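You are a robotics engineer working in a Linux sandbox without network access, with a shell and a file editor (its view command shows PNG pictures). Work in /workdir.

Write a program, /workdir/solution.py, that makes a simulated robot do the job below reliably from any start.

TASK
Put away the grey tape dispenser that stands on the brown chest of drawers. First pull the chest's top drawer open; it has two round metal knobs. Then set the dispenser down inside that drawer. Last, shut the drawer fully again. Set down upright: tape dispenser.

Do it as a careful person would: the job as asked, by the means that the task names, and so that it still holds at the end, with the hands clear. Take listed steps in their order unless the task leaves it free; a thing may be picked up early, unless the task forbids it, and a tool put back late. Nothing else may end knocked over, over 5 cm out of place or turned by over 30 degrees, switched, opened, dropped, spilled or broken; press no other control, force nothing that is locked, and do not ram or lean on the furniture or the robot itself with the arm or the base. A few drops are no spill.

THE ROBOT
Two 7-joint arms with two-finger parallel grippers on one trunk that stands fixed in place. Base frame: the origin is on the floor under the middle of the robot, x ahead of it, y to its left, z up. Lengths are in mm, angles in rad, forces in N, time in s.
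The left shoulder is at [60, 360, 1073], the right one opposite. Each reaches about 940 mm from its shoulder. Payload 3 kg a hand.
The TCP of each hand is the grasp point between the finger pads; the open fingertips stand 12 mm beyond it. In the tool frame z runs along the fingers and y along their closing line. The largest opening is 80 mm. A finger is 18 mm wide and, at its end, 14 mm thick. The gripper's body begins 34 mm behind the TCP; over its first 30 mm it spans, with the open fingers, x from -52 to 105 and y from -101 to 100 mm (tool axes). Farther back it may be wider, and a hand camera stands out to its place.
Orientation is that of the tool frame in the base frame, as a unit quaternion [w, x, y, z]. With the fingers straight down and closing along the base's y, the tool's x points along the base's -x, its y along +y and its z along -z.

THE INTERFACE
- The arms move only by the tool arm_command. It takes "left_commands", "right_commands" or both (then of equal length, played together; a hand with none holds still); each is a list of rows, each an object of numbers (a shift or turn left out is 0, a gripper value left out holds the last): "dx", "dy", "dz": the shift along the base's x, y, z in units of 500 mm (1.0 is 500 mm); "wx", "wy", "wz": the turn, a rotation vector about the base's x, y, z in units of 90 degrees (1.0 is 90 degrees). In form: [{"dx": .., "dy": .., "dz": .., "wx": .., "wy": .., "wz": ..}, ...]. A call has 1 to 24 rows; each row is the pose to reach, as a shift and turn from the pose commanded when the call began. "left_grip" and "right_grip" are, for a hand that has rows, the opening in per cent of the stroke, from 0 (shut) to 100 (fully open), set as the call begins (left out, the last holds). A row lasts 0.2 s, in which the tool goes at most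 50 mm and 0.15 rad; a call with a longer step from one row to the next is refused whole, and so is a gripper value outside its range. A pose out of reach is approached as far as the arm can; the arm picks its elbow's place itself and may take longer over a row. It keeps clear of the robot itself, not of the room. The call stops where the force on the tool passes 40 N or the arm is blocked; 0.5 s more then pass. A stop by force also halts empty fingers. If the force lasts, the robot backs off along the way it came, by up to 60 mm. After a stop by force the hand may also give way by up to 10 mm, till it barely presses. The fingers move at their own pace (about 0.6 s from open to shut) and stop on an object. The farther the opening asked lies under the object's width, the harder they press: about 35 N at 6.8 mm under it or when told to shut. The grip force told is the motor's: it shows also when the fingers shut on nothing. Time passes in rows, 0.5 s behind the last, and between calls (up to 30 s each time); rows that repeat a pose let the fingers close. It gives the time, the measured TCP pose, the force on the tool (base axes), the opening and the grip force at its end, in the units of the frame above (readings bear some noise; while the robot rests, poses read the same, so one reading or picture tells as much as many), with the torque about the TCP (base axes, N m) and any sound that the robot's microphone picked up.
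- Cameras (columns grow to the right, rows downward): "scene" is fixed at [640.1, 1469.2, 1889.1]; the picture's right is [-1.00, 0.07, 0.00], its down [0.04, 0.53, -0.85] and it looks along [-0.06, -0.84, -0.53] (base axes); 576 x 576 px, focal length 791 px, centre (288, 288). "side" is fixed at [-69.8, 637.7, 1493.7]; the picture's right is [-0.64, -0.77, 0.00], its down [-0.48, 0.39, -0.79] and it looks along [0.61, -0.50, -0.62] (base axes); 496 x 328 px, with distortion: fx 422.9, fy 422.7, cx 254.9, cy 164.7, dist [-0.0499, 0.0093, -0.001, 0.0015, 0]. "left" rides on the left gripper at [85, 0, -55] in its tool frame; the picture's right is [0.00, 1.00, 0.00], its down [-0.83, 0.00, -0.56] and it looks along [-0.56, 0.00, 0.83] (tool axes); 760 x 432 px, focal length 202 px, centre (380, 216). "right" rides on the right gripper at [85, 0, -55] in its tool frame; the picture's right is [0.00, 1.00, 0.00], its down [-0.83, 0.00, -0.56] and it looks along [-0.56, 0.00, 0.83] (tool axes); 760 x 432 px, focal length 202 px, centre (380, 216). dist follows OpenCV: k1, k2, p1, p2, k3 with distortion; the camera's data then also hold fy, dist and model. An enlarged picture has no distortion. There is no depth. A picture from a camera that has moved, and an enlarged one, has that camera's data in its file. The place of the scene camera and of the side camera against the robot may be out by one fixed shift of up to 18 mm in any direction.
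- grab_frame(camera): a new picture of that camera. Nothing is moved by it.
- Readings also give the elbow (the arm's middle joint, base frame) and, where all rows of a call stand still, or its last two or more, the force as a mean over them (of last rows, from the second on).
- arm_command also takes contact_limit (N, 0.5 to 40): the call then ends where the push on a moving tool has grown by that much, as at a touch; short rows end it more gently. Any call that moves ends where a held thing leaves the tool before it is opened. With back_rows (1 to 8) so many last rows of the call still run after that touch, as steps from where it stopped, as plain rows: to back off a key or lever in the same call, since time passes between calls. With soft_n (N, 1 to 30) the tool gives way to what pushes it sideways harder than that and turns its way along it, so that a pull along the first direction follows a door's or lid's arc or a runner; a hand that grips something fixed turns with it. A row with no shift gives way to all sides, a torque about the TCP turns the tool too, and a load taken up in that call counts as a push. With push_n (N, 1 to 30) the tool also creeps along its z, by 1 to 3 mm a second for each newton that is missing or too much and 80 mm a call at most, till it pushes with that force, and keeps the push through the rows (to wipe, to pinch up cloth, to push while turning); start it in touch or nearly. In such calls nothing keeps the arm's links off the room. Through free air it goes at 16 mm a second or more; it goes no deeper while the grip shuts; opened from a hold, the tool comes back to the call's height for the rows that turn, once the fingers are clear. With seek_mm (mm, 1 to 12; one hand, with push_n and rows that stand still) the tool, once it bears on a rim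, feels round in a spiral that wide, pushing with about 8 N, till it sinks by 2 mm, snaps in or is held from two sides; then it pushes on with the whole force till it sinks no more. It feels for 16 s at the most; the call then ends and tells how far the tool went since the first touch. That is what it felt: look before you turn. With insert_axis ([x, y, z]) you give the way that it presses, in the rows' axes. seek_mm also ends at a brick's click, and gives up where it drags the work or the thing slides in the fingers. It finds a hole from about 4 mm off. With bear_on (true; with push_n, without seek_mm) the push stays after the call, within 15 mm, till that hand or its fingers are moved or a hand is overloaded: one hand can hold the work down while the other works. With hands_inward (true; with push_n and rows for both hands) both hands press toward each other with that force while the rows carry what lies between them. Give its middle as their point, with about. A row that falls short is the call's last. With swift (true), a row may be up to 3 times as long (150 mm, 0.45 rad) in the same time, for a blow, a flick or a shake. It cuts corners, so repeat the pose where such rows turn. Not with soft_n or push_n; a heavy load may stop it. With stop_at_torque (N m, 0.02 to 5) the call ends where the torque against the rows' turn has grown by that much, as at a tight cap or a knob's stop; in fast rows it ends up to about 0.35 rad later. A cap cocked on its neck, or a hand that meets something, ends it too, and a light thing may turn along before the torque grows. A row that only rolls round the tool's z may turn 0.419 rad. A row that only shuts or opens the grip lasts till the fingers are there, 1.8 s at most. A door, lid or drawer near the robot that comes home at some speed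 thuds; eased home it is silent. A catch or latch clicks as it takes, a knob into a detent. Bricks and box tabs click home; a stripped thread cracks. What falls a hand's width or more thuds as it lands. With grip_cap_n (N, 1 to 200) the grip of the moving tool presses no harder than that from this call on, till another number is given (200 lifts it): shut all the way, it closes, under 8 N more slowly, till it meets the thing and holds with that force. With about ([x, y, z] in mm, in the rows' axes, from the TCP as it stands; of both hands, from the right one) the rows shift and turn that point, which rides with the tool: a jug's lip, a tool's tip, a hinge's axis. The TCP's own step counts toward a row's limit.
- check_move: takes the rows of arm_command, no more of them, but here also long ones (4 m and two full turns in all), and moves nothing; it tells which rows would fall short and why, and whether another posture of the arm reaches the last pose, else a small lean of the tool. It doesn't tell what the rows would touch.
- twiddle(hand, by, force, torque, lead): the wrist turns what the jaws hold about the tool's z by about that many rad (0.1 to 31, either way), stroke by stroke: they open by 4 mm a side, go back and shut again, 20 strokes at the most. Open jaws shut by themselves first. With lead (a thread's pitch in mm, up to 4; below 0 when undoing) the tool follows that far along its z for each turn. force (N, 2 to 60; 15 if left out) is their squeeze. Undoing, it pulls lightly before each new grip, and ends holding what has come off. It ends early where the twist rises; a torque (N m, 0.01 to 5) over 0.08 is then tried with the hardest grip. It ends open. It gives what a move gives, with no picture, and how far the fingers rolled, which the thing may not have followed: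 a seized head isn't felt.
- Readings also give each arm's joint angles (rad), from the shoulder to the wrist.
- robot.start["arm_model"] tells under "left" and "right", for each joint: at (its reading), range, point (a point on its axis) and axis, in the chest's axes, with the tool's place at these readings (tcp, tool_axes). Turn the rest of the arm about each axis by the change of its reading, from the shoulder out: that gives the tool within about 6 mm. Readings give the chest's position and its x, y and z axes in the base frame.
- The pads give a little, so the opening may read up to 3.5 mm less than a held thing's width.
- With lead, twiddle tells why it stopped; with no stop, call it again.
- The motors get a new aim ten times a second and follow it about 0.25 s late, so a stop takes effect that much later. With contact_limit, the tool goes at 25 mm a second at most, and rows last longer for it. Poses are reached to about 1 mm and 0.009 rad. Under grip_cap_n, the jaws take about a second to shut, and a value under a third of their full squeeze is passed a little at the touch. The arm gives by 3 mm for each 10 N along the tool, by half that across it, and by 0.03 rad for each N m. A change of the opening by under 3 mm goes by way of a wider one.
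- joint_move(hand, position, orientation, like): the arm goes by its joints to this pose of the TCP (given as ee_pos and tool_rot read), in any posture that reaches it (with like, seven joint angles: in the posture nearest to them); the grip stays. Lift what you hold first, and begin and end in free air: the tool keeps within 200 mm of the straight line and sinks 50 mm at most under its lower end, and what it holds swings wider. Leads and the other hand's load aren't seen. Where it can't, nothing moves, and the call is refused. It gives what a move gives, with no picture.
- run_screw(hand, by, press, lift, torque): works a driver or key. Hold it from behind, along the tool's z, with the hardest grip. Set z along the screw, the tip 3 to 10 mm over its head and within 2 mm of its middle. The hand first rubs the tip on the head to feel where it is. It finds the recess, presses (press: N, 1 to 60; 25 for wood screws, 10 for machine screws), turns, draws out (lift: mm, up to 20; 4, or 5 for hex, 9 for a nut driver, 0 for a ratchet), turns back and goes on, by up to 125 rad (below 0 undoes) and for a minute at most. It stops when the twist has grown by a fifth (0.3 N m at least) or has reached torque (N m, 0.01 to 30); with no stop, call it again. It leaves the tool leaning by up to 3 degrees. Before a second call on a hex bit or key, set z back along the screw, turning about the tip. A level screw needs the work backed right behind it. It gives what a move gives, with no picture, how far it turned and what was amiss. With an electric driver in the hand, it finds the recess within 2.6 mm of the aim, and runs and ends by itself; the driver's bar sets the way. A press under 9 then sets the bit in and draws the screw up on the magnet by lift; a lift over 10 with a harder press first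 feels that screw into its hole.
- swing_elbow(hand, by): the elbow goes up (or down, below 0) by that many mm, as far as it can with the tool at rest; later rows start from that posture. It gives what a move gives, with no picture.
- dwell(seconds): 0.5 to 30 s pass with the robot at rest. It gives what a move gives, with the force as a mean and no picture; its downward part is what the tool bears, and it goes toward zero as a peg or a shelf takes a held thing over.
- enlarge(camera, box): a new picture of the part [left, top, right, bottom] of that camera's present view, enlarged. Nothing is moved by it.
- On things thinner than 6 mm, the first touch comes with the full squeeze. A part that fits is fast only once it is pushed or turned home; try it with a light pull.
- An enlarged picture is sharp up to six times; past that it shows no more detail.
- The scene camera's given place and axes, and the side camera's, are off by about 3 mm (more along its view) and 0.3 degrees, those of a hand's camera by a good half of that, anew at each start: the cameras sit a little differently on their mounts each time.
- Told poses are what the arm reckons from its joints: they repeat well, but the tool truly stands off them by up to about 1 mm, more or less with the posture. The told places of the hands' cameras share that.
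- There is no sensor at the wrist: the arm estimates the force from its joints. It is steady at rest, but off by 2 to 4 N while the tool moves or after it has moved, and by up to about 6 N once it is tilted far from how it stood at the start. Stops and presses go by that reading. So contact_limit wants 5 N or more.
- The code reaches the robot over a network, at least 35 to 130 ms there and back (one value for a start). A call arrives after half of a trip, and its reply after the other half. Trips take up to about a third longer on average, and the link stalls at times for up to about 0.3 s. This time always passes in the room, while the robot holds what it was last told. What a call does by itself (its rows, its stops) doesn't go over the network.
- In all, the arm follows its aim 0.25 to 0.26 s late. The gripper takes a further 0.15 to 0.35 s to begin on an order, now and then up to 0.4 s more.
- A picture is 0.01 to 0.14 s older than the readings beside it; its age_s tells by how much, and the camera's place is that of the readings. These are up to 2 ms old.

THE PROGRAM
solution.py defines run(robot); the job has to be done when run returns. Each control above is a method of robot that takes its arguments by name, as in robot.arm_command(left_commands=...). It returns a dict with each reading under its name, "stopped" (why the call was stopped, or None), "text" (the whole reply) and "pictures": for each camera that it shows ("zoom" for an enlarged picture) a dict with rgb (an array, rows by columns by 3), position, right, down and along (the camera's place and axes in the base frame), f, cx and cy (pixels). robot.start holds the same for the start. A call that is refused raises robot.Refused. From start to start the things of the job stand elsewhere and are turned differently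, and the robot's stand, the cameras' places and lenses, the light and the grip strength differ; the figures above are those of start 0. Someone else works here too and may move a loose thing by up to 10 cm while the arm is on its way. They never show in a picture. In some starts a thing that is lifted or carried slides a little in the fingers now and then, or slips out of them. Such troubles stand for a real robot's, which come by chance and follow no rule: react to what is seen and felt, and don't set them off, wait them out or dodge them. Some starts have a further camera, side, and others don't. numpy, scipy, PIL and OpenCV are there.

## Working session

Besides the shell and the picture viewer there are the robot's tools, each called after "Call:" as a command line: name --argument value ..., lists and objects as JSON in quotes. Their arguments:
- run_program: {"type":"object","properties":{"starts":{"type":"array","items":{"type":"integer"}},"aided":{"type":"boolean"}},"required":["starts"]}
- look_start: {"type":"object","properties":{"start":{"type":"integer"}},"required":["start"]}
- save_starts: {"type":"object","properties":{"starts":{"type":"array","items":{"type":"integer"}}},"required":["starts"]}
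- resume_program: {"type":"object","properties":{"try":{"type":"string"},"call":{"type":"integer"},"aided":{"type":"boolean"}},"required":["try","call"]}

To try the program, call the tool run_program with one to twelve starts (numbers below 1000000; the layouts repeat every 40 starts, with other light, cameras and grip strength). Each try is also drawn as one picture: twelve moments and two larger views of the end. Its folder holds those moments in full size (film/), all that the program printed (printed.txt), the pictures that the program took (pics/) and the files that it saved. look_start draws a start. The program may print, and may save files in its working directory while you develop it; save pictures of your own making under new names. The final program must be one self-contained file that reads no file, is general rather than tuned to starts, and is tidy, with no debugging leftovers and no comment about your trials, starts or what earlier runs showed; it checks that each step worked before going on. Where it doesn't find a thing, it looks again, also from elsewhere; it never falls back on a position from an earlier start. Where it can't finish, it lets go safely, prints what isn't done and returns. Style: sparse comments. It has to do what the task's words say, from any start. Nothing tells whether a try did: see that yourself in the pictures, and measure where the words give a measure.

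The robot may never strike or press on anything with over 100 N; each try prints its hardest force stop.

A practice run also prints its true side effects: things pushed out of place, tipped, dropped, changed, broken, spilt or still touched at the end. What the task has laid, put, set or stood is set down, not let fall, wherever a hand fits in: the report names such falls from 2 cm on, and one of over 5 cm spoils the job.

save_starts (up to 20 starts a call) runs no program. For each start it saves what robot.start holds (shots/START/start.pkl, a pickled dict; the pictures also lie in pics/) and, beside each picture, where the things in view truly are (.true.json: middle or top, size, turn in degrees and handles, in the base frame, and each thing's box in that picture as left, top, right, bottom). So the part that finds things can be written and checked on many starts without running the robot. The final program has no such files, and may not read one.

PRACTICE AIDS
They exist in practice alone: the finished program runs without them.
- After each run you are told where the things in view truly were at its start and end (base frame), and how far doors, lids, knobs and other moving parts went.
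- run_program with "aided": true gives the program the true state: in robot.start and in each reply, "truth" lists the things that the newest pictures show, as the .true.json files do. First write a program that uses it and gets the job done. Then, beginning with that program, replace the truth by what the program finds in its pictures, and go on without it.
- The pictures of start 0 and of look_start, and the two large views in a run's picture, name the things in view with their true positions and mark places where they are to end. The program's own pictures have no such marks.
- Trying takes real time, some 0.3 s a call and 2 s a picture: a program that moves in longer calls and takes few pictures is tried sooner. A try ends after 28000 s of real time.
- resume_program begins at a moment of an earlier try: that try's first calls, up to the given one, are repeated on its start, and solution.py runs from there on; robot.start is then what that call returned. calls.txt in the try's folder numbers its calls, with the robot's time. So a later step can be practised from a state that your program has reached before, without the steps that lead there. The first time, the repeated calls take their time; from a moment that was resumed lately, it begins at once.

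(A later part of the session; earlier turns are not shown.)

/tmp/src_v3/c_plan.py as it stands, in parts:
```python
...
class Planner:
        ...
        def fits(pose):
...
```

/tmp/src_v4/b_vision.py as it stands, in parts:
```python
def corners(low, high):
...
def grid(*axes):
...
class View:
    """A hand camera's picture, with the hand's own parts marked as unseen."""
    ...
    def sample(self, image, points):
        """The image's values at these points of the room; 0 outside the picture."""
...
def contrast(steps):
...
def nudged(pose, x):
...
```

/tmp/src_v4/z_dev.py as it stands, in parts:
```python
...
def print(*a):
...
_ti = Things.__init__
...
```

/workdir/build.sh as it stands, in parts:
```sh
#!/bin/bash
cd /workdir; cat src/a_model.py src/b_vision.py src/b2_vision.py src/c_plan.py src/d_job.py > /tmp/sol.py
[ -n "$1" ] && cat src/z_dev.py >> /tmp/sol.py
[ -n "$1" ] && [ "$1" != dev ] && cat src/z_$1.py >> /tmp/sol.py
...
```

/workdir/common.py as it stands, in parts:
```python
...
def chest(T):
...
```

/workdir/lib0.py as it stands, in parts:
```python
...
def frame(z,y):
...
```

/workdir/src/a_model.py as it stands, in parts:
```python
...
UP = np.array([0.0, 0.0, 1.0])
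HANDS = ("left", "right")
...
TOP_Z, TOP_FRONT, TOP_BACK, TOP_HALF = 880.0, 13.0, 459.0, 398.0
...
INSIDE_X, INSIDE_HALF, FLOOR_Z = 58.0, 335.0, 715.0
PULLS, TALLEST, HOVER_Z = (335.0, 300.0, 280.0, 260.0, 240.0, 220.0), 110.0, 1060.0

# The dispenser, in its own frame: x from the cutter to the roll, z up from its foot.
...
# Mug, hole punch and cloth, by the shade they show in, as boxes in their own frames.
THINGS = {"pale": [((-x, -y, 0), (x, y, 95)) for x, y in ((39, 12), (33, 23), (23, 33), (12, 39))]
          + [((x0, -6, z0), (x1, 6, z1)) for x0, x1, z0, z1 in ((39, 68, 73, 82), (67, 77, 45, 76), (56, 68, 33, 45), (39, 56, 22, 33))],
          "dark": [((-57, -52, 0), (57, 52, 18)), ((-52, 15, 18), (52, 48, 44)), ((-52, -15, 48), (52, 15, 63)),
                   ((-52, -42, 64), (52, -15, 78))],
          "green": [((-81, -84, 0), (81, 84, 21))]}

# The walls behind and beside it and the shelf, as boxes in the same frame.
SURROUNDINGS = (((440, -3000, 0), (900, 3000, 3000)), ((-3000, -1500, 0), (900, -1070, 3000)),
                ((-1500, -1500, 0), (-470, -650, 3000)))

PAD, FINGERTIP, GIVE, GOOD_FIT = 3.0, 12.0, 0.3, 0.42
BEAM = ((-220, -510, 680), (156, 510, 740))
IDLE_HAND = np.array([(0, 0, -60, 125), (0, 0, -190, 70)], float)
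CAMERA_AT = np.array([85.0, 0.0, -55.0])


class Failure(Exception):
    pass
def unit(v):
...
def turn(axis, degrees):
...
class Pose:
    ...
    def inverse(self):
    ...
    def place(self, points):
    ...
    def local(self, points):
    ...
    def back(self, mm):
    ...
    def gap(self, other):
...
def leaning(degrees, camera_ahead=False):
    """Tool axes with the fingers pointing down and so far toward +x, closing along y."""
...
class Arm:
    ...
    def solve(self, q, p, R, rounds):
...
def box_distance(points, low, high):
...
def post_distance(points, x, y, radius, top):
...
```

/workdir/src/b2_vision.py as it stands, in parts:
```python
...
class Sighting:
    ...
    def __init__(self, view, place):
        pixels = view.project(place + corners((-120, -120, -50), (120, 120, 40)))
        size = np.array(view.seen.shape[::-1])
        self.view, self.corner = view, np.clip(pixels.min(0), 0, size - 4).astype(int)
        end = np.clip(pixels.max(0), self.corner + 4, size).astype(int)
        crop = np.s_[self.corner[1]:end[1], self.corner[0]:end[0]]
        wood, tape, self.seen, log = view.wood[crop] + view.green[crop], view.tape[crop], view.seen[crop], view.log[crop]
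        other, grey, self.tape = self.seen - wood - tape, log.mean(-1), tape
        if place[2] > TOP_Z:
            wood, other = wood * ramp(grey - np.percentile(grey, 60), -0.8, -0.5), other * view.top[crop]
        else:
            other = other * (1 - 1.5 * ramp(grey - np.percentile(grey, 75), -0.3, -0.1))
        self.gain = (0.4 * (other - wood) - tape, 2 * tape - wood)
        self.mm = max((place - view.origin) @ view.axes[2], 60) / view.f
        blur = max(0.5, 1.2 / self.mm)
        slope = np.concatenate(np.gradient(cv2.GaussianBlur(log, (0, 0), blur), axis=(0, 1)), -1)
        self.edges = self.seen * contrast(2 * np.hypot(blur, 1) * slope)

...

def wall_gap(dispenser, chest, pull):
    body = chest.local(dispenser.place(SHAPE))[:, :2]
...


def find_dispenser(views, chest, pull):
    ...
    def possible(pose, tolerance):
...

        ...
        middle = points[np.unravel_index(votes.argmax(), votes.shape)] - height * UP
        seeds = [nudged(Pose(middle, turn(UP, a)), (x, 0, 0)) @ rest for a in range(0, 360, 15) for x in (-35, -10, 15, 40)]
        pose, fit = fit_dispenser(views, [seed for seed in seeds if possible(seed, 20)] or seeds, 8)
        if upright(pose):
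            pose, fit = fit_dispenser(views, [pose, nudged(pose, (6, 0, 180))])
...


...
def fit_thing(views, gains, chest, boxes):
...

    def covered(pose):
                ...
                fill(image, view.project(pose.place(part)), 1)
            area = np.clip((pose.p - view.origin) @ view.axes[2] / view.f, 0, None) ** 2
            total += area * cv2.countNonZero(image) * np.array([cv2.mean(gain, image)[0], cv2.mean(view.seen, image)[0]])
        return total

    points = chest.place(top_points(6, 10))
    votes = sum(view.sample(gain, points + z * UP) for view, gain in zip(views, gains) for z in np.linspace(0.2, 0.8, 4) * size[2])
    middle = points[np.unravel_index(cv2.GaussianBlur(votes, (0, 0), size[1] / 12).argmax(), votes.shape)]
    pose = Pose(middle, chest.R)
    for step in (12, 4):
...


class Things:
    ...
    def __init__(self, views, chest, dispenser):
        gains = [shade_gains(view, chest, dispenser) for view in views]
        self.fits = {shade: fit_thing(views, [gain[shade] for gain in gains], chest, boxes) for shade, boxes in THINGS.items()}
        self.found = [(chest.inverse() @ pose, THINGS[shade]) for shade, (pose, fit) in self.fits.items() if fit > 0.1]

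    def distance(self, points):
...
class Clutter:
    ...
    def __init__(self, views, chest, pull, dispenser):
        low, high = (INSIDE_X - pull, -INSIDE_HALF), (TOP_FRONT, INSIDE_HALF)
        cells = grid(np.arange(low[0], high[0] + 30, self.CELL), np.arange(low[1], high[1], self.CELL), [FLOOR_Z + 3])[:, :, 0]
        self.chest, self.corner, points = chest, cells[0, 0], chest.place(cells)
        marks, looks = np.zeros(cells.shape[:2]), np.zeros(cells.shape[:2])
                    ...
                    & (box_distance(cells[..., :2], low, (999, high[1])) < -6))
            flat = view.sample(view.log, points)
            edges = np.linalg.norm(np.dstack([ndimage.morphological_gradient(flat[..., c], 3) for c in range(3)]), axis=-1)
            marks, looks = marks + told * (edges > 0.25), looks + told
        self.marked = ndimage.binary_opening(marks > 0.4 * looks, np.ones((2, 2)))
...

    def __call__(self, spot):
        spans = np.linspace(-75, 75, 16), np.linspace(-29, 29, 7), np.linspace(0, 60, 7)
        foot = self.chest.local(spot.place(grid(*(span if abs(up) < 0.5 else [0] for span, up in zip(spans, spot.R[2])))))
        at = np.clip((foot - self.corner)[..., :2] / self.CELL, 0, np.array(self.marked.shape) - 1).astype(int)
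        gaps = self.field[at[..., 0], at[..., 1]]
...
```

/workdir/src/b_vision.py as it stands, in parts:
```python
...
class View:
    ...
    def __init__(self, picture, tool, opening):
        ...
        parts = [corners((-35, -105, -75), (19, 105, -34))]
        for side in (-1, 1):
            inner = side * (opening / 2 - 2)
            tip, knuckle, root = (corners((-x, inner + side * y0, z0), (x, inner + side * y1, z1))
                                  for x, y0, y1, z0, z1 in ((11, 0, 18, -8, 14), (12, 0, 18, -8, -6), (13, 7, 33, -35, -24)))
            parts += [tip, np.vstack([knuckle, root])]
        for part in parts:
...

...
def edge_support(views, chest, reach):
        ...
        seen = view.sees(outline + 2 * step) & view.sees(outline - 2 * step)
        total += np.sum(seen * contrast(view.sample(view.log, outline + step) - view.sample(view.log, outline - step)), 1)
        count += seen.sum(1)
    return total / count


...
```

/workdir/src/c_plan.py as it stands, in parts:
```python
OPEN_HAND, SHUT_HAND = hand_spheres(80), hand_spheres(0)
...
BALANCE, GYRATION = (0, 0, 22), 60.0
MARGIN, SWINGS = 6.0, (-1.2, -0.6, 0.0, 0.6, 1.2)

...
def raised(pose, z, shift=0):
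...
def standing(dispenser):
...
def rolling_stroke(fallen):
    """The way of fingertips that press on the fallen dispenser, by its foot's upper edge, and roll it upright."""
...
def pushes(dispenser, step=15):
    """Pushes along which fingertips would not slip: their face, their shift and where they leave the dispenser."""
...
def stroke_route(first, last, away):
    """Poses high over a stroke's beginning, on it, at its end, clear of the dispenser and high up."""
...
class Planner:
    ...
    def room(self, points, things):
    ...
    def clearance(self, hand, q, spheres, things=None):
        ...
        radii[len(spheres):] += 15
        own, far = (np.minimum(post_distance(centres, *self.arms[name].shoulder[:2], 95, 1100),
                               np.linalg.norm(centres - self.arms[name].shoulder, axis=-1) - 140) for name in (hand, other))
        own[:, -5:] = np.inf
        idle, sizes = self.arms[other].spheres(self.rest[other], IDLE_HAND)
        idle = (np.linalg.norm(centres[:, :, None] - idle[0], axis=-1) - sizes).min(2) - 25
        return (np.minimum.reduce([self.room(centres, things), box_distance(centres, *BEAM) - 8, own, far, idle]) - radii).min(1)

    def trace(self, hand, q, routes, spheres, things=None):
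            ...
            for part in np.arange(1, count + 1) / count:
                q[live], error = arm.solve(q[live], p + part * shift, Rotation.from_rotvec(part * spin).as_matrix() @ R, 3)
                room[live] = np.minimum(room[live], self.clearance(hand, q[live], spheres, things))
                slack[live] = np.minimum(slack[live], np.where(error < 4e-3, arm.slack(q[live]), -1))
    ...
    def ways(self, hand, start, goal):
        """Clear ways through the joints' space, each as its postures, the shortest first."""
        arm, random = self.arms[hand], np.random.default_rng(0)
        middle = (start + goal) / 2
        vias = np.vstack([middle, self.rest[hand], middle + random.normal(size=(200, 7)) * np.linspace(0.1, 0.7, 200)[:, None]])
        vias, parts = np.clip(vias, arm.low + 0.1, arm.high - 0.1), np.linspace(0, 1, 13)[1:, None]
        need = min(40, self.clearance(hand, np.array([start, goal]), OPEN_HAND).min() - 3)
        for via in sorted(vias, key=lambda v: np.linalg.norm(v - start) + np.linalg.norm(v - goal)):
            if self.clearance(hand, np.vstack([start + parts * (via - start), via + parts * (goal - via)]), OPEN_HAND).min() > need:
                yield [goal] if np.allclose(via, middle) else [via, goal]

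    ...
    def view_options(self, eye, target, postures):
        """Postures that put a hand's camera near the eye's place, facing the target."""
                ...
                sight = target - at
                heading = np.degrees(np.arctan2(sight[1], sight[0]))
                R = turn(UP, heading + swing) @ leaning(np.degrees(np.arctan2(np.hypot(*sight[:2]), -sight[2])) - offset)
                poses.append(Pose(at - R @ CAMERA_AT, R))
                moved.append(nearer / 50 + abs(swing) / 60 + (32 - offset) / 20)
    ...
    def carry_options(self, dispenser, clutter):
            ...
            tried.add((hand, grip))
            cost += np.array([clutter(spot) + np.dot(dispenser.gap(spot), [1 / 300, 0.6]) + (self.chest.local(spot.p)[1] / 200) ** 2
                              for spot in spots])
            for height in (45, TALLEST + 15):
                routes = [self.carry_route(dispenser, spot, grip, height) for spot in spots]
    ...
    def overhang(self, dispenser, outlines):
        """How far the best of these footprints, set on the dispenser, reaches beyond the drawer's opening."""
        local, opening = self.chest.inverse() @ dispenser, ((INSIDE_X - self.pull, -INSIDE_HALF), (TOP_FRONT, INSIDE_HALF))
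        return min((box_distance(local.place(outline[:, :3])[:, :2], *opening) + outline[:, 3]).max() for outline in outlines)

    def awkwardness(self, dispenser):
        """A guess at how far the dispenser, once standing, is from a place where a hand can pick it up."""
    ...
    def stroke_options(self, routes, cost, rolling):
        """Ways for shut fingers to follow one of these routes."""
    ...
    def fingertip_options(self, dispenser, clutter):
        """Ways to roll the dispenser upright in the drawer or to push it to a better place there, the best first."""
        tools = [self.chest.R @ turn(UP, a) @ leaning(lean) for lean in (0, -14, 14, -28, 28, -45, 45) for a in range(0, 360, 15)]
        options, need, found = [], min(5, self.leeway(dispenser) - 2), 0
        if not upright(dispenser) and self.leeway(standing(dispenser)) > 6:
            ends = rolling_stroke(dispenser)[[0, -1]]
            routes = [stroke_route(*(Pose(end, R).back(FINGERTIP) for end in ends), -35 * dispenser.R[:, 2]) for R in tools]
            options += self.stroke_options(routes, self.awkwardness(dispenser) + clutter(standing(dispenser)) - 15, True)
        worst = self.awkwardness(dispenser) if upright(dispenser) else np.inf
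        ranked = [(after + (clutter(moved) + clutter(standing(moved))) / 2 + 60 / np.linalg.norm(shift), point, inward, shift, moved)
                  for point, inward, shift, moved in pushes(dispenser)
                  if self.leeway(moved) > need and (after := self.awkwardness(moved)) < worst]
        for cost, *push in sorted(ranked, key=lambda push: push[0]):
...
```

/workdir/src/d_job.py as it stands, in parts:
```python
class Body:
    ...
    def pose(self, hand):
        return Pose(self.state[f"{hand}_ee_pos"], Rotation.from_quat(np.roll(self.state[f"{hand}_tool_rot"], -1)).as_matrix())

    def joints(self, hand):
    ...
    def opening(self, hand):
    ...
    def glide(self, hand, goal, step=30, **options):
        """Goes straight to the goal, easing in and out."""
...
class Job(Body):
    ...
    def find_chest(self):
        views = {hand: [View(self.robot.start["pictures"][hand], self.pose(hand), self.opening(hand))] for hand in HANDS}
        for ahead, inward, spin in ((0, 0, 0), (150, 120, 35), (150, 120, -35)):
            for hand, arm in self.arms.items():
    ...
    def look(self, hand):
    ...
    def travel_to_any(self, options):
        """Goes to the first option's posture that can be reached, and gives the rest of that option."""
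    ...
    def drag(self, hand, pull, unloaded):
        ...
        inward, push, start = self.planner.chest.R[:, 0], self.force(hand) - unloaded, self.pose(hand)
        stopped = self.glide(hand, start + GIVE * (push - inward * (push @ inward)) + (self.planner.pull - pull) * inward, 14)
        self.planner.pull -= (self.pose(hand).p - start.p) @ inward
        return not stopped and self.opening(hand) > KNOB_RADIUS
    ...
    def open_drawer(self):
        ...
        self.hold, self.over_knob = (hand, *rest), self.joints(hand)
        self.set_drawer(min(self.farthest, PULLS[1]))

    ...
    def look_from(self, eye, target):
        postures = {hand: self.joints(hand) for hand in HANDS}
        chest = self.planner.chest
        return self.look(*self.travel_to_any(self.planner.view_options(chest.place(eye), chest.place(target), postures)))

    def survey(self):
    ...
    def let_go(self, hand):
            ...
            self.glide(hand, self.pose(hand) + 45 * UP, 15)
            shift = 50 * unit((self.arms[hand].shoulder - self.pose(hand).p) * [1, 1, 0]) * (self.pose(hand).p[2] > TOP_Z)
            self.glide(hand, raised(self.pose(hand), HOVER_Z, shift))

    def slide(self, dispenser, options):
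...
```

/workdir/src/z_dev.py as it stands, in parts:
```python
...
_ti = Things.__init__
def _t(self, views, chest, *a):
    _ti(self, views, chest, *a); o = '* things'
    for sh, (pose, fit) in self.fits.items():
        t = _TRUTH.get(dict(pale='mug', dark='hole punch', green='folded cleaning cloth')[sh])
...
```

```bash
cd /workdir && cp -r src /tmp/src_v5 && python - <<'E'
def edit(p, pairs):
    s=open(p).read()
    for a,b in pairs:
        assert s.count(a)==1,(a,s.count(a))
        s=s.replace(a,b)
    open(p,'w').write(s)
edit('src/a_model.py',[
('''THINGS = {"pale": [((-x, -y, 0), (x, y, 95)) for x, y in ((39, 12), (33, 23), (23, 33), (12, 39))]
          + [((x0, -6, z0), (x1, 6, z1)) for x0, x1, z0, z1 in ((39, 68, 73, 82), (67, 77, 45, 76), (56, 68, 33, 45), (39, 56, 22, 33))],
''','''THINGS = {"pale": [((-x, -y, 0), (x, y, 95)) for x, y in ((39, 12), (33, 23), (23, 33), (12, 39))]
          + [((39, -6, 73), (68, 6, 82)), ((67, -6, 45), (77, 6, 76)), ((56, -6, 33), (68, 6, 45)),
             ((39, -6, 22), (56, 6, 33))],
'''),
('''PULLS, TALLEST, HOVER_Z = (335.0, 300.0, 280.0, 260.0, 240.0, 220.0), 110.0, 1060.0
''','''PULLS, USUAL_PULL = (335.0, 300.0, 280.0, 260.0, 240.0, 220.0), 300.0
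TALLEST, HOVER_Z = 110.0, 1060.0
'''),
('''# The walls behind and beside it and the shelf, as boxes in the same frame.
''','''# The walls and the shelf, as boxes in the chest's frame.
'''),
('''PAD, FINGERTIP, GIVE, GOOD_FIT = 3.0, 12.0, 0.3, 0.42
BEAM = ((-220, -510, 680), (156, 510, 740))
''','''# The robot: its pads and fingertips beyond the TCP, the arm's give in mm per N, and parts to keep clear of.
PAD, FINGERTIP, GIVE = 3.0, 12.0, 0.3
BEAM = ((-220, -510, 680), (156, 510, 740))
'''),
('''CAMERA_AT = np.array([85.0, 0.0, -55.0])
''','''CAMERA_AT = np.array([85.0, 0.0, -55.0])

GOOD_FIT, MARGIN = 0.42, 6.0
'''),
])
edit('src/b_vision.py',[
('''        for side in (-1, 1):
            inner = side * (opening / 2 - 2)
            tip, knuckle, root = (corners((-x, inner + side * y0, z0), (x, inner + side * y1, z1))
                                  for x, y0, y1, z0, z1 in ((11, 0, 18, -8, 14), (12, 0, 18, -8, -6), (13, 7, 33, -35, -24)))
''','''        finger = ((11, 0, 18, -8, 14), (12, 0, 18, -8, -6), (13, 7, 33, -35, -24))
        for side in (-1, 1):
            inner = side * (opening / 2 - 2)
            tip, knuckle, root = (corners((-x, inner + side * y0, z0), (x, inner + side * y1, z1))
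                                  for x, y0, y1, z0, z1 in finger)
'''),
('''        total += np.sum(seen * contrast(view.sample(view.log, outline + step) - view.sample(view.log, outline - step)), 1)
''','''        change = view.sample(view.log, outline + step) - view.sample(view.log, outline - step)
        total += np.sum(seen * contrast(change), 1)
'''),
])
edit('src/b2_vision.py',[
('''        wood, tape, self.seen, log = view.wood[crop] + view.green[crop], view.tape[crop], view.seen[crop], view.log[crop]
        other, grey, self.tape = self.seen - wood - tape, log.mean(-1), tape
''','''        self.tape, self.seen, log = view.tape[crop], view.seen[crop], view.log[crop]
        wood, grey = view.wood[crop] + view.green[crop], log.mean(-1)
        other = self.seen - wood - self.tape
'''),
("(0.4 * (other - wood) - tape, 2 * tape - wood)","(0.4 * (other - wood) - self.tape, 2 * self.tape - wood)"),
('''        seeds = [nudged(Pose(middle, turn(UP, a)), (x, 0, 0)) @ rest for a in range(0, 360, 15) for x in (-35, -10, 15, 40)]
''','''        seeds = [nudged(Pose(middle, turn(UP, a)), (x, 0, 0)) @ rest
                 for a in range(0, 360, 15) for x in (-35, -10, 15, 40)]
'''),
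('''            area = np.clip((pose.p - view.origin) @ view.axes[2] / view.f, 0, None) ** 2
            total += area * cv2.countNonZero(image) * np.array(''','''            area = cv2.countNonZero(image) * max((pose.p - view.origin) @ view.axes[2] / view.f, 0) ** 2
            total += area * np.array('''),
('''    votes = sum(view.sample(gain, points + z * UP) for view, gain in zip(views, gains) for z in np.linspace(0.2, 0.8, 4) * size[2])
''','''    votes = sum(view.sample(gain, points + z * UP)
                for view, gain in zip(views, gains) for z in np.linspace(0.2, 0.8, 4) * size[2])
'''),
('''        self.fits = {shade: fit_thing(views, [gain[shade] for gain in gains], chest, boxes) for shade, boxes in THINGS.items()}
        self.found = [(chest.inverse() @ pose, THINGS[shade]) for shade, (pose, fit) in self.fits.items() if fit > 0.1]
''','''        self.found = []
        for shade, boxes in THINGS.items():
            pose, fit = fit_thing(views, [gain[shade] for gain in gains], chest, boxes)
            if fit > 0.1:
                self.found.append((chest.inverse() @ pose, boxes))
'''),
('''        cells = grid(np.arange(low[0], high[0] + 30, self.CELL), np.arange(low[1], high[1], self.CELL), [FLOOR_Z + 3])[:, :, 0]
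''','''        lines = np.arange(low[0], high[0] + 30, self.CELL), np.arange(low[1], high[1], self.CELL)
        cells = grid(*lines, [FLOOR_Z + 3])[:, :, 0]
'''),
('''            flat = view.sample(view.log, points)
            edges = np.linalg.norm(np.dstack([ndimage.morphological_gradient(flat[..., c], 3) for c in range(3)]), axis=-1)
''','''            edges = np.linalg.norm(ndimage.morphological_gradient(view.sample(view.log, points), (3, 3, 1)), axis=-1)
'''),
('''        foot = self.chest.local(spot.place(grid(*(span if abs(up) < 0.5 else [0] for span, up in zip(spans, spot.R[2])))))
''','''        level = [span if abs(up) < 0.5 else [0] for span, up in zip(spans, spot.R[2])]
        foot = self.chest.local(spot.place(grid(*level)))
'''),
])
edit('src/c_plan.py',[
("MARGIN, SWINGS = 6.0, (-1.2, -0.6, 0.0, 0.6, 1.2)","SWINGS = (-1.2, -0.6, 0.0, 0.6, 1.2)"),
('''        own, far = (np.minimum(post_distance(centres, *self.arms[name].shoulder[:2], 95, 1100),
                               np.linalg.norm(centres - self.arms[name].shoulder, axis=-1) - 140) for name in (hand, other))
''','''        own, far = (np.minimum(post_distance(centres, *at[:2], 95, 1100), np.linalg.norm(centres - at, axis=-1) - 140)
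                    for at in (arm.shoulder, self.arms[other].shoulder))
'''),
('''        return (np.minimum.reduce([self.room(centres, things), box_distance(centres, *BEAM) - 8, own, far, idle]) - radii).min(1)
''','''        nearest = np.minimum.reduce([self.room(centres, things), box_distance(centres, *BEAM) - 8, own, far, idle])
        return (nearest - radii).min(1)
'''),
('''                q[live], error = arm.solve(q[live], p + part * shift, Rotation.from_rotvec(part * spin).as_matrix() @ R, 3)
''','''                turned = Rotation.from_rotvec(part * spin).as_matrix() @ R
                q[live], error = arm.solve(q[live], p + part * shift, turned, 3)
'''),
('''        arm, random = self.arms[hand], np.random.default_rng(0)
        middle = (start + goal) / 2
        vias = np.vstack([middle, self.rest[hand], middle + random.normal(size=(200, 7)) * np.linspace(0.1, 0.7, 200)[:, None]])
        vias, parts = np.clip(vias, arm.low + 0.1, arm.high - 0.1), np.linspace(0, 1, 13)[1:, None]
''','''        arm, middle, parts = self.arms[hand], (start + goal) / 2, np.linspace(0, 1, 13)[1:, None]
        detours = np.random.default_rng(0).normal(size=(200, 7)) * np.linspace(0.1, 0.7, 200)[:, None]
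        vias = np.clip(np.vstack([middle, self.rest[hand], middle + detours]), arm.low + 0.1, arm.high - 0.1)
'''),
('''            if self.clearance(hand, np.vstack([start + parts * (via - start), via + parts * (goal - via)]), OPEN_HAND).min() > need:
''','''            passed = np.vstack([start + parts * (via - start), via + parts * (goal - via)])
            if self.clearance(hand, passed, OPEN_HAND).min() > need:
'''),
('''                heading = np.degrees(np.arctan2(sight[1], sight[0]))
                R = turn(UP, heading + swing) @ leaning(np.degrees(np.arctan2(np.hypot(*sight[:2]), -sight[2])) - offset)
''','''                heading, lean = np.degrees(np.arctan2([sight[1], np.hypot(*sight[:2])], [sight[0], -sight[2]]))
                R = turn(UP, heading + swing) @ leaning(lean - offset)
'''),
('''            cost += np.array([clutter(spot) + np.dot(dispenser.gap(spot), [1 / 300, 0.6]) + (self.chest.local(spot.p)[1] / 200) ** 2
                              for spot in spots])
''','''            cost += np.array([clutter(spot) + np.dot(dispenser.gap(spot), [1 / 300, 0.6])
                              + (self.chest.local(spot.p)[1] / 200) ** 2 for spot in spots])
'''),
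('''        local, opening = self.chest.inverse() @ dispenser, ((INSIDE_X - self.pull, -INSIDE_HALF), (TOP_FRONT, INSIDE_HALF))
        return min((box_distance(local.place(outline[:, :3])[:, :2], *opening) + outline[:, 3]).max() for outline in outlines)
''','''        local, opening = self.chest.inverse() @ dispenser, drawer_opening(self.pull)
        return min((box_distance(local.place(spheres[:, :3])[:, :2], *opening) + spheres[:, 3]).max()
                   for spheres in outlines)
'''),
('''        tools = [self.chest.R @ turn(UP, a) @ leaning(lean) for lean in (0, -14, 14, -28, 28, -45, 45) for a in range(0, 360, 15)]
''','''        tools = [self.chest.R @ turn(UP, a) @ leaning(lean)
                 for lean in (0, -14, 14, -28, 28, -45, 45) for a in range(0, 360, 15)]
'''),
('''            ends = rolling_stroke(dispenser)[[0, -1]]
            routes = [stroke_route(*(Pose(end, R).back(FINGERTIP) for end in ends), -35 * dispenser.R[:, 2]) for R in tools]
            options += self.stroke_options(routes, self.awkwardness(dispenser) + clutter(standing(dispenser)) - 15, True)
''','''            ends, away = rolling_stroke(dispenser)[[0, -1]], -35 * dispenser.R[:, 2]
            routes = [stroke_route(*(Pose(end, R).back(FINGERTIP) for end in ends), away) for R in tools]
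            cost = self.awkwardness(dispenser) + clutter(standing(dispenser)) - 15
            options += self.stroke_options(routes, cost, True)
'''),
('''        ranked = [(after + (clutter(moved) + clutter(standing(moved))) / 2 + 60 / np.linalg.norm(shift), point, inward, shift, moved)
                  for point, inward, shift, moved in pushes(dispenser)
''','''        ranked = [(after + (clutter(moved) + clutter(standing(moved))) / 2 + 60 / np.linalg.norm(shift),
                   point, inward, shift, moved) for point, inward, shift, moved in pushes(dispenser)
'''),
])
edit('src/b2_vision.py',[
('''def wall_gap(''','''def drawer_opening(pull):
    return (INSIDE_X - pull, -INSIDE_HALF), (TOP_FRONT, INSIDE_HALF)


def wall_gap('''),
("low, high = (INSIDE_X - pull, -INSIDE_HALF), (TOP_FRONT, INSIDE_HALF)","low, high = drawer_opening(pull)"),
])
edit('src/d_job.py',[
('''        return Pose(self.state[f"{hand}_ee_pos"], Rotation.from_quat(np.roll(self.state[f"{hand}_tool_rot"], -1)).as_matrix())
''','''        rotation = Rotation.from_quat(np.roll(self.state[f"{hand}_tool_rot"], -1))
        return Pose(self.state[f"{hand}_ee_pos"], rotation.as_matrix())
'''),
('''        views = {hand: [View(self.robot.start["pictures"][hand], self.pose(hand), self.opening(hand))] for hand in HANDS}
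''','''        pictures = self.robot.start["pictures"]
        views = {hand: [View(pictures[hand], self.pose(hand), self.opening(hand))] for hand in HANDS}
'''),
('''        stopped = self.glide(hand, start + GIVE * (push - inward * (push @ inward)) + (self.planner.pull - pull) * inward, 14)
''','''        sideways = GIVE * (push - inward * (push @ inward))
        stopped = self.glide(hand, start + sideways + (self.planner.pull - pull) * inward, 14)
'''),
('''        chest = self.planner.chest
        return self.look(*self.travel_to_any(self.planner.view_options(chest.place(eye), chest.place(target), postures)))
''','''        options = self.planner.view_options(*self.planner.chest.place([eye, target]), postures)
        return self.look(*self.travel_to_any(options))
'''),
('''            shift = 50 * unit((self.arms[hand].shoulder - self.pose(hand).p) * [1, 1, 0]) * (self.pose(hand).p[2] > TOP_Z)
            self.glide(hand, raised(self.pose(hand), HOVER_Z, shift))
''','''            pose = self.pose(hand)
            shift = 50 * unit((self.arms[hand].shoulder - pose.p) * [1, 1, 0]) if pose.p[2] > TOP_Z else 0
            self.glide(hand, raised(pose, HOVER_Z, shift))
'''),
("min(self.farthest, PULLS[1])","min(self.farthest, USUAL_PULL)"),
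])
# dev log: things fits
s=open('src/z_dev.py').read()
s=s.replace('''def _t(self, views, chest, *a):
    _ti(self, views, chest, *a); o = '* things'
    for sh, (pose, fit) in self.fits.items():''','''_ft = fit_thing; _FITS = []
def fit_thing(*a):
    _FITS.append(_ft(*a)); return _FITS[-1]
def _t(self, views, chest, *a):
    _ti(self, views, chest, *a); o = '* things'
    for sh, (pose, fit) in zip(THINGS, _FITS[-3:]):''')
open('src/z_dev.py','w').write(s)
E
./build.sh; awk 'length>120{print FILENAME": "FNR": "length}' solution.py; python - <<'E'
import numpy as np
from scipy import ndimage
a=np.random.rand(20,30,3).astype('f4')
print(np.allclose(np.dstack([ndimage.morphological_gradient(a[...,c],3) for c in range(3)]),ndimage.morphological_gradient(a,(3,3,1))))
E
grep -n "#" solution.py
```

```text
1335 solution.py
True
16:# The chest, in its own frame: x into it from the knobs' rims, y to the left, z from the floor.
24:# The dispenser, in its own frame: x from the cutter to the roll, z up from its foot.
30:# Mug, hole punch and cloth, by the shade they show in, as boxes in their own frames.
38:# The walls and the shelf, as boxes in the chest's frame.
42:# The robot: its pads and fingertips beyond the TCP, the arm's give in mm per N, and parts to keep clear of.
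390:# It rests on its foot, on either side or on the cutter's end.
620:# Near its middle it can be carried; by an end it can only be slid.
```

Call:
run_program --starts '[43,46,47,48,50,52,53,54,56,59,60,63]' --aided false

```text
start 43: the program ran to its end; ended at 158 s after 83 calls; force stops 0; side effects: none; picture: runs/031_start43/film.png
truly, at the start (base frame, mm): top supply chest drawer middle [705.0, -50.0, 749.0], slid to 0.0 (shut 0.0, open 343.0); tape dispenser middle [732.0, -154.0, 916.0], turned 3.0 degrees; mug middle [639.0, 270.0, 927.0], turned -160.0 degrees; hole punch lever middle [812.0, 140.0, 938.0], turned to -0.0 degrees (shut 0.0, open 16.0); folded cleaning cloth middle [777.0, -320.0, 890.0], turned -90.0 degrees; hole punch middle [812.0, 150.0, 899.0], turned 0.0 degrees
truly, at the end (base frame, mm): top supply chest drawer middle [705.0, -50.0, 749.0], slid to -0.0 (shut 0.0, open 343.0); tape dispenser middle [691.0, -189.0, 751.0], turned -135.0 degrees; mug middle [639.0, 270.0, 927.0], turned -160.0 degrees; hole punch lever middle [812.0, 140.0, 938.0], turned to -0.0 degrees (shut 0.0, open 16.0); hole punch middle [812.0, 150.0, 899.0], turned 0.0 degrees
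truly, parts that move: top supply chest drawer slides from 0 (shut) to 343 (open) mm: 0 at the start, 0 to 258.9 on the way, -0 at the end; hole punch lever turns from 0 (shut) to 16 (open) degrees: -0 at the start, -0 to -0 on the way, -0 at the end; second supply chest drawer slides from 0 (shut) to 343 (open) mm: 0 at the start, 0 to 0 on the way, 0 at the end
The dispenser stands in the top drawer, and the drawer is shut.

start 46: the program ran to its end; ended at 167 s after 85 calls; force stops 0; side effects: none; picture: runs/031_start46/film.png
truly, at the start (base frame, mm): top supply chest drawer middle [888.0, 110.0, 749.0], slid to 0.0 (shut 0.0, open 343.0); tape dispenser middle [834.0, 74.0, 916.0], turned -23.0 degrees; mug middle [747.0, 239.0, 927.0], turned -115.0 degrees
truly, at the end (base frame, mm): top supply chest drawer middle [888.0, 110.0, 749.0], slid to 0.0 (shut 0.0, open 343.0); tape dispenser middle [907.0, 124.0, 751.0], turned -89.0 degrees; mug middle [747.0, 239.0, 927.0], turned -115.0 degrees; hole punch lever middle [961.0, 269.0, 938.0], turned to -0.0 degrees (shut 0.0, open 16.0); hole punch middle [954.0, 276.0, 899.0], turned 45.0 degrees
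truly, parts that move: top supply chest drawer slides from 0 (shut) to 343 (open) mm: 0 at the start, 0 to 299.4 on the way, 0 at the end; hole punch lever turns from 0 (shut) to 16 (open) degrees: -0 at the start, -0 to -0 on the way, -0 at the end; second supply chest drawer slides from 0 (shut) to 343 (open) mm: 0 at the start, 0 to 0 on the way, 0 at the end
The dispenser stands in the top drawer, and the drawer is shut.

start 47: the program ran to its end; ended at 195 s after 101 calls; force stops 0; side effects: none; picture: runs/031_start47/film.png
truly, at the start (base frame, mm): top supply chest drawer middle [550.0, 655.0, 749.0], slid to 0.0 (shut 0.0, open 343.0); tape dispenser middle [573.0, 653.0, 916.0], turned 119.0 degrees; mug middle [281.0, 647.0, 927.0], turned -70.0 degrees; hole punch lever middle [411.0, 820.0, 938.0], turned to -0.0 degrees (shut 0.0, open 16.0); hole punch middle [401.0, 820.0, 899.0], turned 90.0 degrees
truly, at the end (base frame, mm): top supply chest drawer middle [550.0, 655.0, 749.0], slid to 0.0 (shut 0.0, open 343.0); tape dispenser middle [544.0, 700.0, 751.0], turned 135.0 degrees; mug middle [281.0, 647.0, 927.0], turned -70.0 degrees; hole punch lever middle [411.0, 820.0, 938.0], turned to -0.0 degrees (shut 0.0, open 16.0); hole punch middle [401.0, 820.0, 899.0], turned 90.0 degrees
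truly, parts that move: top supply chest drawer slides from 0 (shut) to 343 (open) mm: 0 at the start, 0 to 299.3 on the way, 0 at the end; hole punch lever turns from 0 (shut) to 16 (open) degrees: -0 at the start, -0 to -0 on the way, -0 at the end; second supply chest drawer slides from 0 (shut) to 343 (open) mm: 0 at the start, 0 to 0 on the way, 0 at the end
Trying again: the dispenser is not where it should be
The dispenser stands in the top drawer, and the drawer is shut.

start 48: the program ran to its end; ended at 153 s after 82 calls; force stops 0; side effects: none; picture: runs/031_start48/film.png
truly, at the start (base frame, mm): top supply chest drawer middle [805.0, -50.0, 749.0], slid to 0.0 (shut 0.0, open 343.0); tape dispenser middle [861.0, -65.0, 916.0], turned 178.0 degrees; mug middle [797.0, 178.0, 927.0], turned -160.0 degrees; folded cleaning cloth middle [877.0, -320.0, 890.0], turned -90.0 degrees
truly, at the end (base frame, mm): top supply chest drawer middle [805.0, -50.0, 749.0], slid to 0.0 (shut 0.0, open 343.0); tape dispenser middle [856.0, -50.0, 751.0], turned 120.0 degrees; mug middle [797.0, 178.0, 927.0], turned -160.0 degrees; hole punch lever middle [970.0, 48.0, 938.0], turned to -0.0 degrees (shut 0.0, open 16.0); hole punch middle [970.0, 58.0, 899.0], turned 0.0 degrees
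truly, parts that move: top supply chest drawer slides from 0 (shut) to 343 (open) mm: 0 at the start, 0 to 298.8 on the way, 0 at the end; hole punch lever turns from 0 (shut) to 16 (open) degrees: -0 at the start, -0 to -0 on the way, -0 at the end; second supply chest drawer slides from 0 (shut) to 343 (open) mm: 0 at the start, 0 to 0 on the way, 0 at the end
The dispenser stands in the top drawer, and the drawer is shut.

start 50: the program ran to its end; ended at 211 s after 107 calls; force stops 0; side effects: none; picture: runs/031_start50/film.png
truly, at the start (base frame, mm): top supply chest drawer middle [755.0, -100.0, 749.0], slid to 0.0 (shut 0.0, open 343.0); tape dispenser middle [760.0, -102.0, 916.0], turned 38.0 degrees; mug middle [776.0, 220.0, 927.0], turned -160.0 degrees; folded cleaning cloth middle [827.0, -370.0, 890.0], turned -90.0 degrees; hole punch lever middle [949.0, 90.0, 938.0], turned to -0.0 degrees (shut 0.0, open 16.0)
truly, at the end (base frame, mm): top supply chest drawer middle [755.0, -100.0, 749.0], slid to -0.0 (shut 0.0, open 343.0); tape dispenser middle [782.0, -31.0, 751.0], turned 30.0 degrees; mug middle [776.0, 220.0, 927.0], turned -160.0 degrees; marker pen middle [666.0, 162.0, 724.0], turned -86.0 degrees; pencil middle [661.0, -45.0, 726.0], turned -92.0 degrees; pencil middle [646.0, -44.0, 719.0], turned -92.0 degrees; pencil middle [661.0, -46.0, 719.0], turned -92.0 degrees; hole punch lever middle [949.0, 90.0, 938.0], turned to -0.0 degrees (shut 0.0, open 16.0); hole punch middle [949.0, 100.0, 899.0], turned 0.0 degrees
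truly, parts that move: top supply chest drawer slides from 0 (shut) to 343 (open) mm: 0 at the start, 0 to 298.9 on the way, -0 at the end; hole punch lever turns from 0 (shut) to 16 (open) degrees: -0 at the start, -0 to -0 on the way, -0 at the end; second supply chest drawer slides from 0 (shut) to 343 (open) mm: 0 at the start, 0 to 0 on the way, 0 at the end
Trying again: the dispenser slipped out of the fingers
The dispenser stands in the top drawer, and the drawer is shut.

start 52: the program ran to its end; ended at 185 s after 95 calls; force stops 0; side effects: none; picture: runs/031_start52/film.png
truly, at the start (base frame, mm): top supply chest drawer middle [958.0, 39.0, 749.0], slid to 0.0 (shut 0.0, open 343.0); tape dispenser middle [836.0, 35.0, 916.0], turned -133.0 degrees; mug middle [775.0, 211.0, 927.0], turned -115.0 degrees
truly, at the end (base frame, mm): top supply chest drawer middle [958.0, 39.0, 749.0], slid to 0.0 (shut 0.0, open 343.0); tape dispenser middle [933.0, 109.0, 751.0], turned -60.0 degrees; mug middle [775.0, 211.0, 927.0], turned -115.0 degrees; hole punch lever middle [989.0, 241.0, 938.0], turned to -0.0 degrees (shut 0.0, open 16.0); hole punch middle [982.0, 249.0, 899.0], turned 45.0 degrees
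truly, parts that move: top supply chest drawer slides from 0 (shut) to 343 (open) mm: 0 at the start, 0 to 299.6 on the way, 0 at the end; hole punch lever turns from 0 (shut) to 16 (open) degrees: -0 at the start, -0 to -0 on the way, -0 at the end; second supply chest drawer slides from 0 (shut) to 343 (open) mm: 0 at the start, 0 to 0 on the way, 0 at the end
Trying again: the dispenser slipped out of the fingers
The dispenser stands in the top drawer, and the drawer is shut.

start 53: the program ran to its end; ended at 143 s after 75 calls; force stops 0; side effects: none; picture: runs/031_start53/film.png
truly, at the start (base frame, mm): top supply chest drawer middle [923.0, 4.0, 749.0], slid to 0.0 (shut 0.0, open 343.0); tape dispenser middle [907.0, -13.0, 916.0], turned -160.0 degrees; mug middle [711.0, 204.0, 927.0], turned -115.0 degrees; hole punch lever middle [925.0, 234.0, 938.0], turned to -0.0 degrees (shut 0.0, open 16.0); hole punch middle [918.0, 242.0, 899.0], turned 45.0 degrees
truly, at the end (base frame, mm): top supply chest drawer middle [923.0, 4.0, 749.0], slid to 0.0 (shut 0.0, open 343.0); tape dispenser middle [961.0, 33.0, 751.0], turned -75.0 degrees; mug middle [711.0, 204.0, 927.0], turned -115.0 degrees; hole punch lever middle [925.0, 234.0, 938.0], turned to -0.0 degrees (shut 0.0, open 16.0); hole punch middle [918.0, 242.0, 899.0], turned 45.0 degrees
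truly, parts that move: top supply chest drawer slides from 0 (shut) to 343 (open) mm: 0 at the start, 0 to 299.5 on the way, 0 at the end; hole punch lever turns from 0 (shut) to 16 (open) degrees: -0 at the start, -0 to -0 on the way, -0 at the end; second supply chest drawer slides from 0 (shut) to 343 (open) mm: 0 at the start, 0 to 0 on the way, 0 at the end
The dispenser stands in the top drawer, and the drawer is shut.

start 54: the program ran to its end; ended at 148 s after 79 calls; force stops 0; side effects: none; picture: runs/031_start54/film.png
truly, at the start (base frame, mm): top supply chest drawer middle [705.0, -550.0, 749.0], slid to 0.0 (shut 0.0, open 343.0); tape dispenser middle [729.0, -502.0, 916.0], turned -87.0 degrees; mug middle [697.0, -336.0, 927.0], turned -160.0 degrees
truly, at the end (base frame, mm): top supply chest drawer middle [705.0, -550.0, 749.0], slid to -0.0 (shut 0.0, open 343.0); tape dispenser middle [708.0, -622.0, 751.0], turned -75.0 degrees; folded cleaning cloth middle [777.0, -820.0, 890.0], turned -90.0 degrees
truly, parts that move: top supply chest drawer slides from 0 (shut) to 343 (open) mm: 0 at the start, 0 to 299.6 on the way, -0 at the end; second supply chest drawer slides from 0 (shut) to 343 (open) mm: 0 at the start, 0 to 0 on the way, 0 at the end; hole punch lever turns from 0 (shut) to 16 (open) degrees: -0 at the start, -0 to -0 on the way, -0 at the end
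The dispenser stands in the top drawer, and the drawer is shut.

start 56: the program ran to its end; ended at 184 s after 92 calls; force stops 0; side effects: none; picture: runs/031_start56/film.png
truly, at the start (base frame, mm): top supply chest drawer middle [852.0, 4.0, 749.0], slid to 0.0 (shut 0.0, open 343.0); tape dispenser middle [787.0, -24.0, 916.0], turned -16.0 degrees; mug middle [596.0, 248.0, 927.0], turned -115.0 degrees; hole punch lever middle [811.0, 278.0, 938.0], turned to -0.0 degrees (shut 0.0, open 16.0); hole punch middle [803.0, 286.0, 899.0], turned 45.0 degrees
truly, at the end (base frame, mm): top supply chest drawer middle [852.0, 4.0, 749.0], slid to 0.0 (shut 0.0, open 343.0); tape dispenser middle [859.0, 7.0, 751.0], turned -60.0 degrees; folded cleaning cloth middle [1094.0, -137.0, 890.0], turned -45.0 degrees
truly, parts that move: top supply chest drawer slides from 0 (shut) to 343 (open) mm: 0 at the start, 0 to 298.6 on the way, 0 at the end; hole punch lever turns from 0 (shut) to 16 (open) degrees: -0 at the start, -0 to -0 on the way, -0 at the end; second supply chest drawer slides from 0 (shut) to 343 (open) mm: 0 at the start, 0 to 0 on the way, 0 at the end
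Trying again: the dispenser is not where it should be
The dispenser stands in the top drawer, and the drawer is shut.

start 59: the program ran to its end; ended at 151 s after 80 calls; force stops 0; side effects: none; picture: runs/031_start59/film.png
truly, at the start (base frame, mm): top supply chest drawer middle [650.0, 606.0, 749.0], slid to 0.0 (shut 0.0, open 343.0); tape dispenser middle [638.0, 521.0, 916.0], turned 152.0 degrees; mug middle [330.0, 567.0, 927.0], turned -70.0 degrees; hole punch lever middle [460.0, 740.0, 938.0], turned to -0.0 degrees (shut 0.0, open 16.0); hole punch middle [450.0, 740.0, 899.0], turned 90.0 degrees
truly, at the end (base frame, mm): top supply chest drawer middle [650.0, 606.0, 749.0], slid to -0.0 (shut 0.0, open 343.0); tape dispenser middle [719.0, 616.0, 751.0], turned 150.0 degrees; mug middle [330.0, 567.0, 927.0], turned -70.0 degrees; hole punch lever middle [460.0, 740.0, 938.0], turned to -0.0 degrees (shut 0.0, open 16.0); hole punch middle [450.0, 740.0, 899.0], turned 90.0 degrees
truly, parts that move: top supply chest drawer slides from 0 (shut) to 343 (open) mm: 0 at the start, 0 to 299.8 on the way, -0 at the end; hole punch lever turns from 0 (shut) to 16 (open) degrees: -0 at the start, -0 to -0 on the way, -0 at the end; second supply chest drawer slides from 0 (shut) to 343 (open) mm: 0 at the start, 0 to 0 on the way, 0 at the end
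The dispenser stands in the top drawer, and the drawer is shut.

start 60: the program ran to its end; ended at 200 s after 103 calls; force stops 0; side effects: none; picture: runs/031_start60/film.png
truly, at the start (base frame, mm): top supply chest drawer middle [705.0, -50.0, 749.0], slid to 0.0 (shut 0.0, open 343.0); tape dispenser middle [855.0, -85.0, 916.0], turned -164.0 degrees; mug middle [697.0, 238.0, 927.0], turned -160.0 degrees; folded cleaning cloth middle [777.0, -320.0, 890.0], turned -90.0 degrees; hole punch lever middle [870.0, 108.0, 938.0], turned to -0.0 degrees (shut 0.0, open 16.0); hole punch middle [870.0, 118.0, 899.0], turned 0.0 degrees
truly, at the end (base frame, mm): top supply chest drawer middle [705.0, -50.0, 749.0], slid to 0.0 (shut 0.0, open 343.0); tape dispenser middle [722.0, 17.0, 751.0], turned 135.0 degrees; mug middle [697.0, 238.0, 927.0], turned -160.0 degrees; hole punch lever middle [870.0, 108.0, 938.0], turned to -0.0 degrees (shut 0.0, open 16.0); hole punch middle [870.0, 118.0, 899.0], turned 0.0 degrees
truly, parts that move: top supply chest drawer slides from 0 (shut) to 343 (open) mm: 0 at the start, 0 to 259.7 on the way, 0 at the end; hole punch lever turns from 0 (shut) to 16 (open) degrees: -0 at the start, -0 to -0 on the way, -0 at the end; second supply chest drawer slides from 0 (shut) to 343 (open) mm: 0 at the start, 0 to 0 on the way, 0 at the end
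Trying again: the dispenser slipped out of the fingers
The dispenser stands in the top drawer, and the drawer is shut.

start 63: the program ran to its end; ended at 150 s after 78 calls; force stops 0; side effects: none; picture: runs/031_start63/film.png
truly, at the start (base frame, mm): top supply chest drawer middle [600.0, 606.0, 749.0], slid to 0.0 (shut 0.0, open 343.0); tape dispenser middle [465.0, 584.0, 916.0], turned -83.0 degrees; mug middle [344.0, 597.0, 927.0], turned -70.0 degrees; hole punch lever middle [474.0, 770.0, 938.0], turned to -0.0 degrees (shut 0.0, open 16.0); hole punch middle [464.0, 770.0, 899.0], turned 90.0 degrees
truly, at the end (base frame, mm): top supply chest drawer middle [600.0, 606.0, 749.0], slid to 0.0 (shut 0.0, open 343.0); tape dispenser middle [527.0, 660.0, 751.0], turned -30.0 degrees; mug middle [344.0, 597.0, 927.0], turned -70.0 degrees; hole punch lever middle [474.0, 770.0, 938.0], turned to -0.0 degrees (shut 0.0, open 16.0); hole punch middle [464.0, 770.0, 899.0], turned 90.0 degrees
truly, parts that move: top supply chest drawer slides from 0 (shut) to 343 (open) mm: 0 at the start, 0 to 300.6 on the way, 0 at the end; hole punch lever turns from 0 (shut) to 16 (open) degrees: -0 at the start, -0 to -0 on the way, -0 at the end; second supply chest drawer slides from 0 (shut) to 343 (open) mm: 0 at the start, 0 to 0 on the way, 0 at the end
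The dispenser stands in the top drawer, and the drawer is shut.
```

```bash
cd /workdir && cp solution.py /tmp/final_v1.py && rm -rf /tmp/src_v6 && cp -r src /tmp/src_v6 && mkdir -p keep && cp solution.py keep/final_v1.py && grep -n "left the tool" runs/031_start{50,52,60}/calls.txt | cut -c1-220; sed -n 48,56p runs/031_start52/calls.txt | cut -c1-200
```

```text
48 97.1 s grab_frame
49 100.5 s joint_move
50 100.6 s grab_frame
51 108.2 s joint_move
52 108.4 s grab_frame
53 113.0 s arm_command
54 113.2 s grab_frame
55 116.6 s arm_command
56 118.4 s arm_command
```

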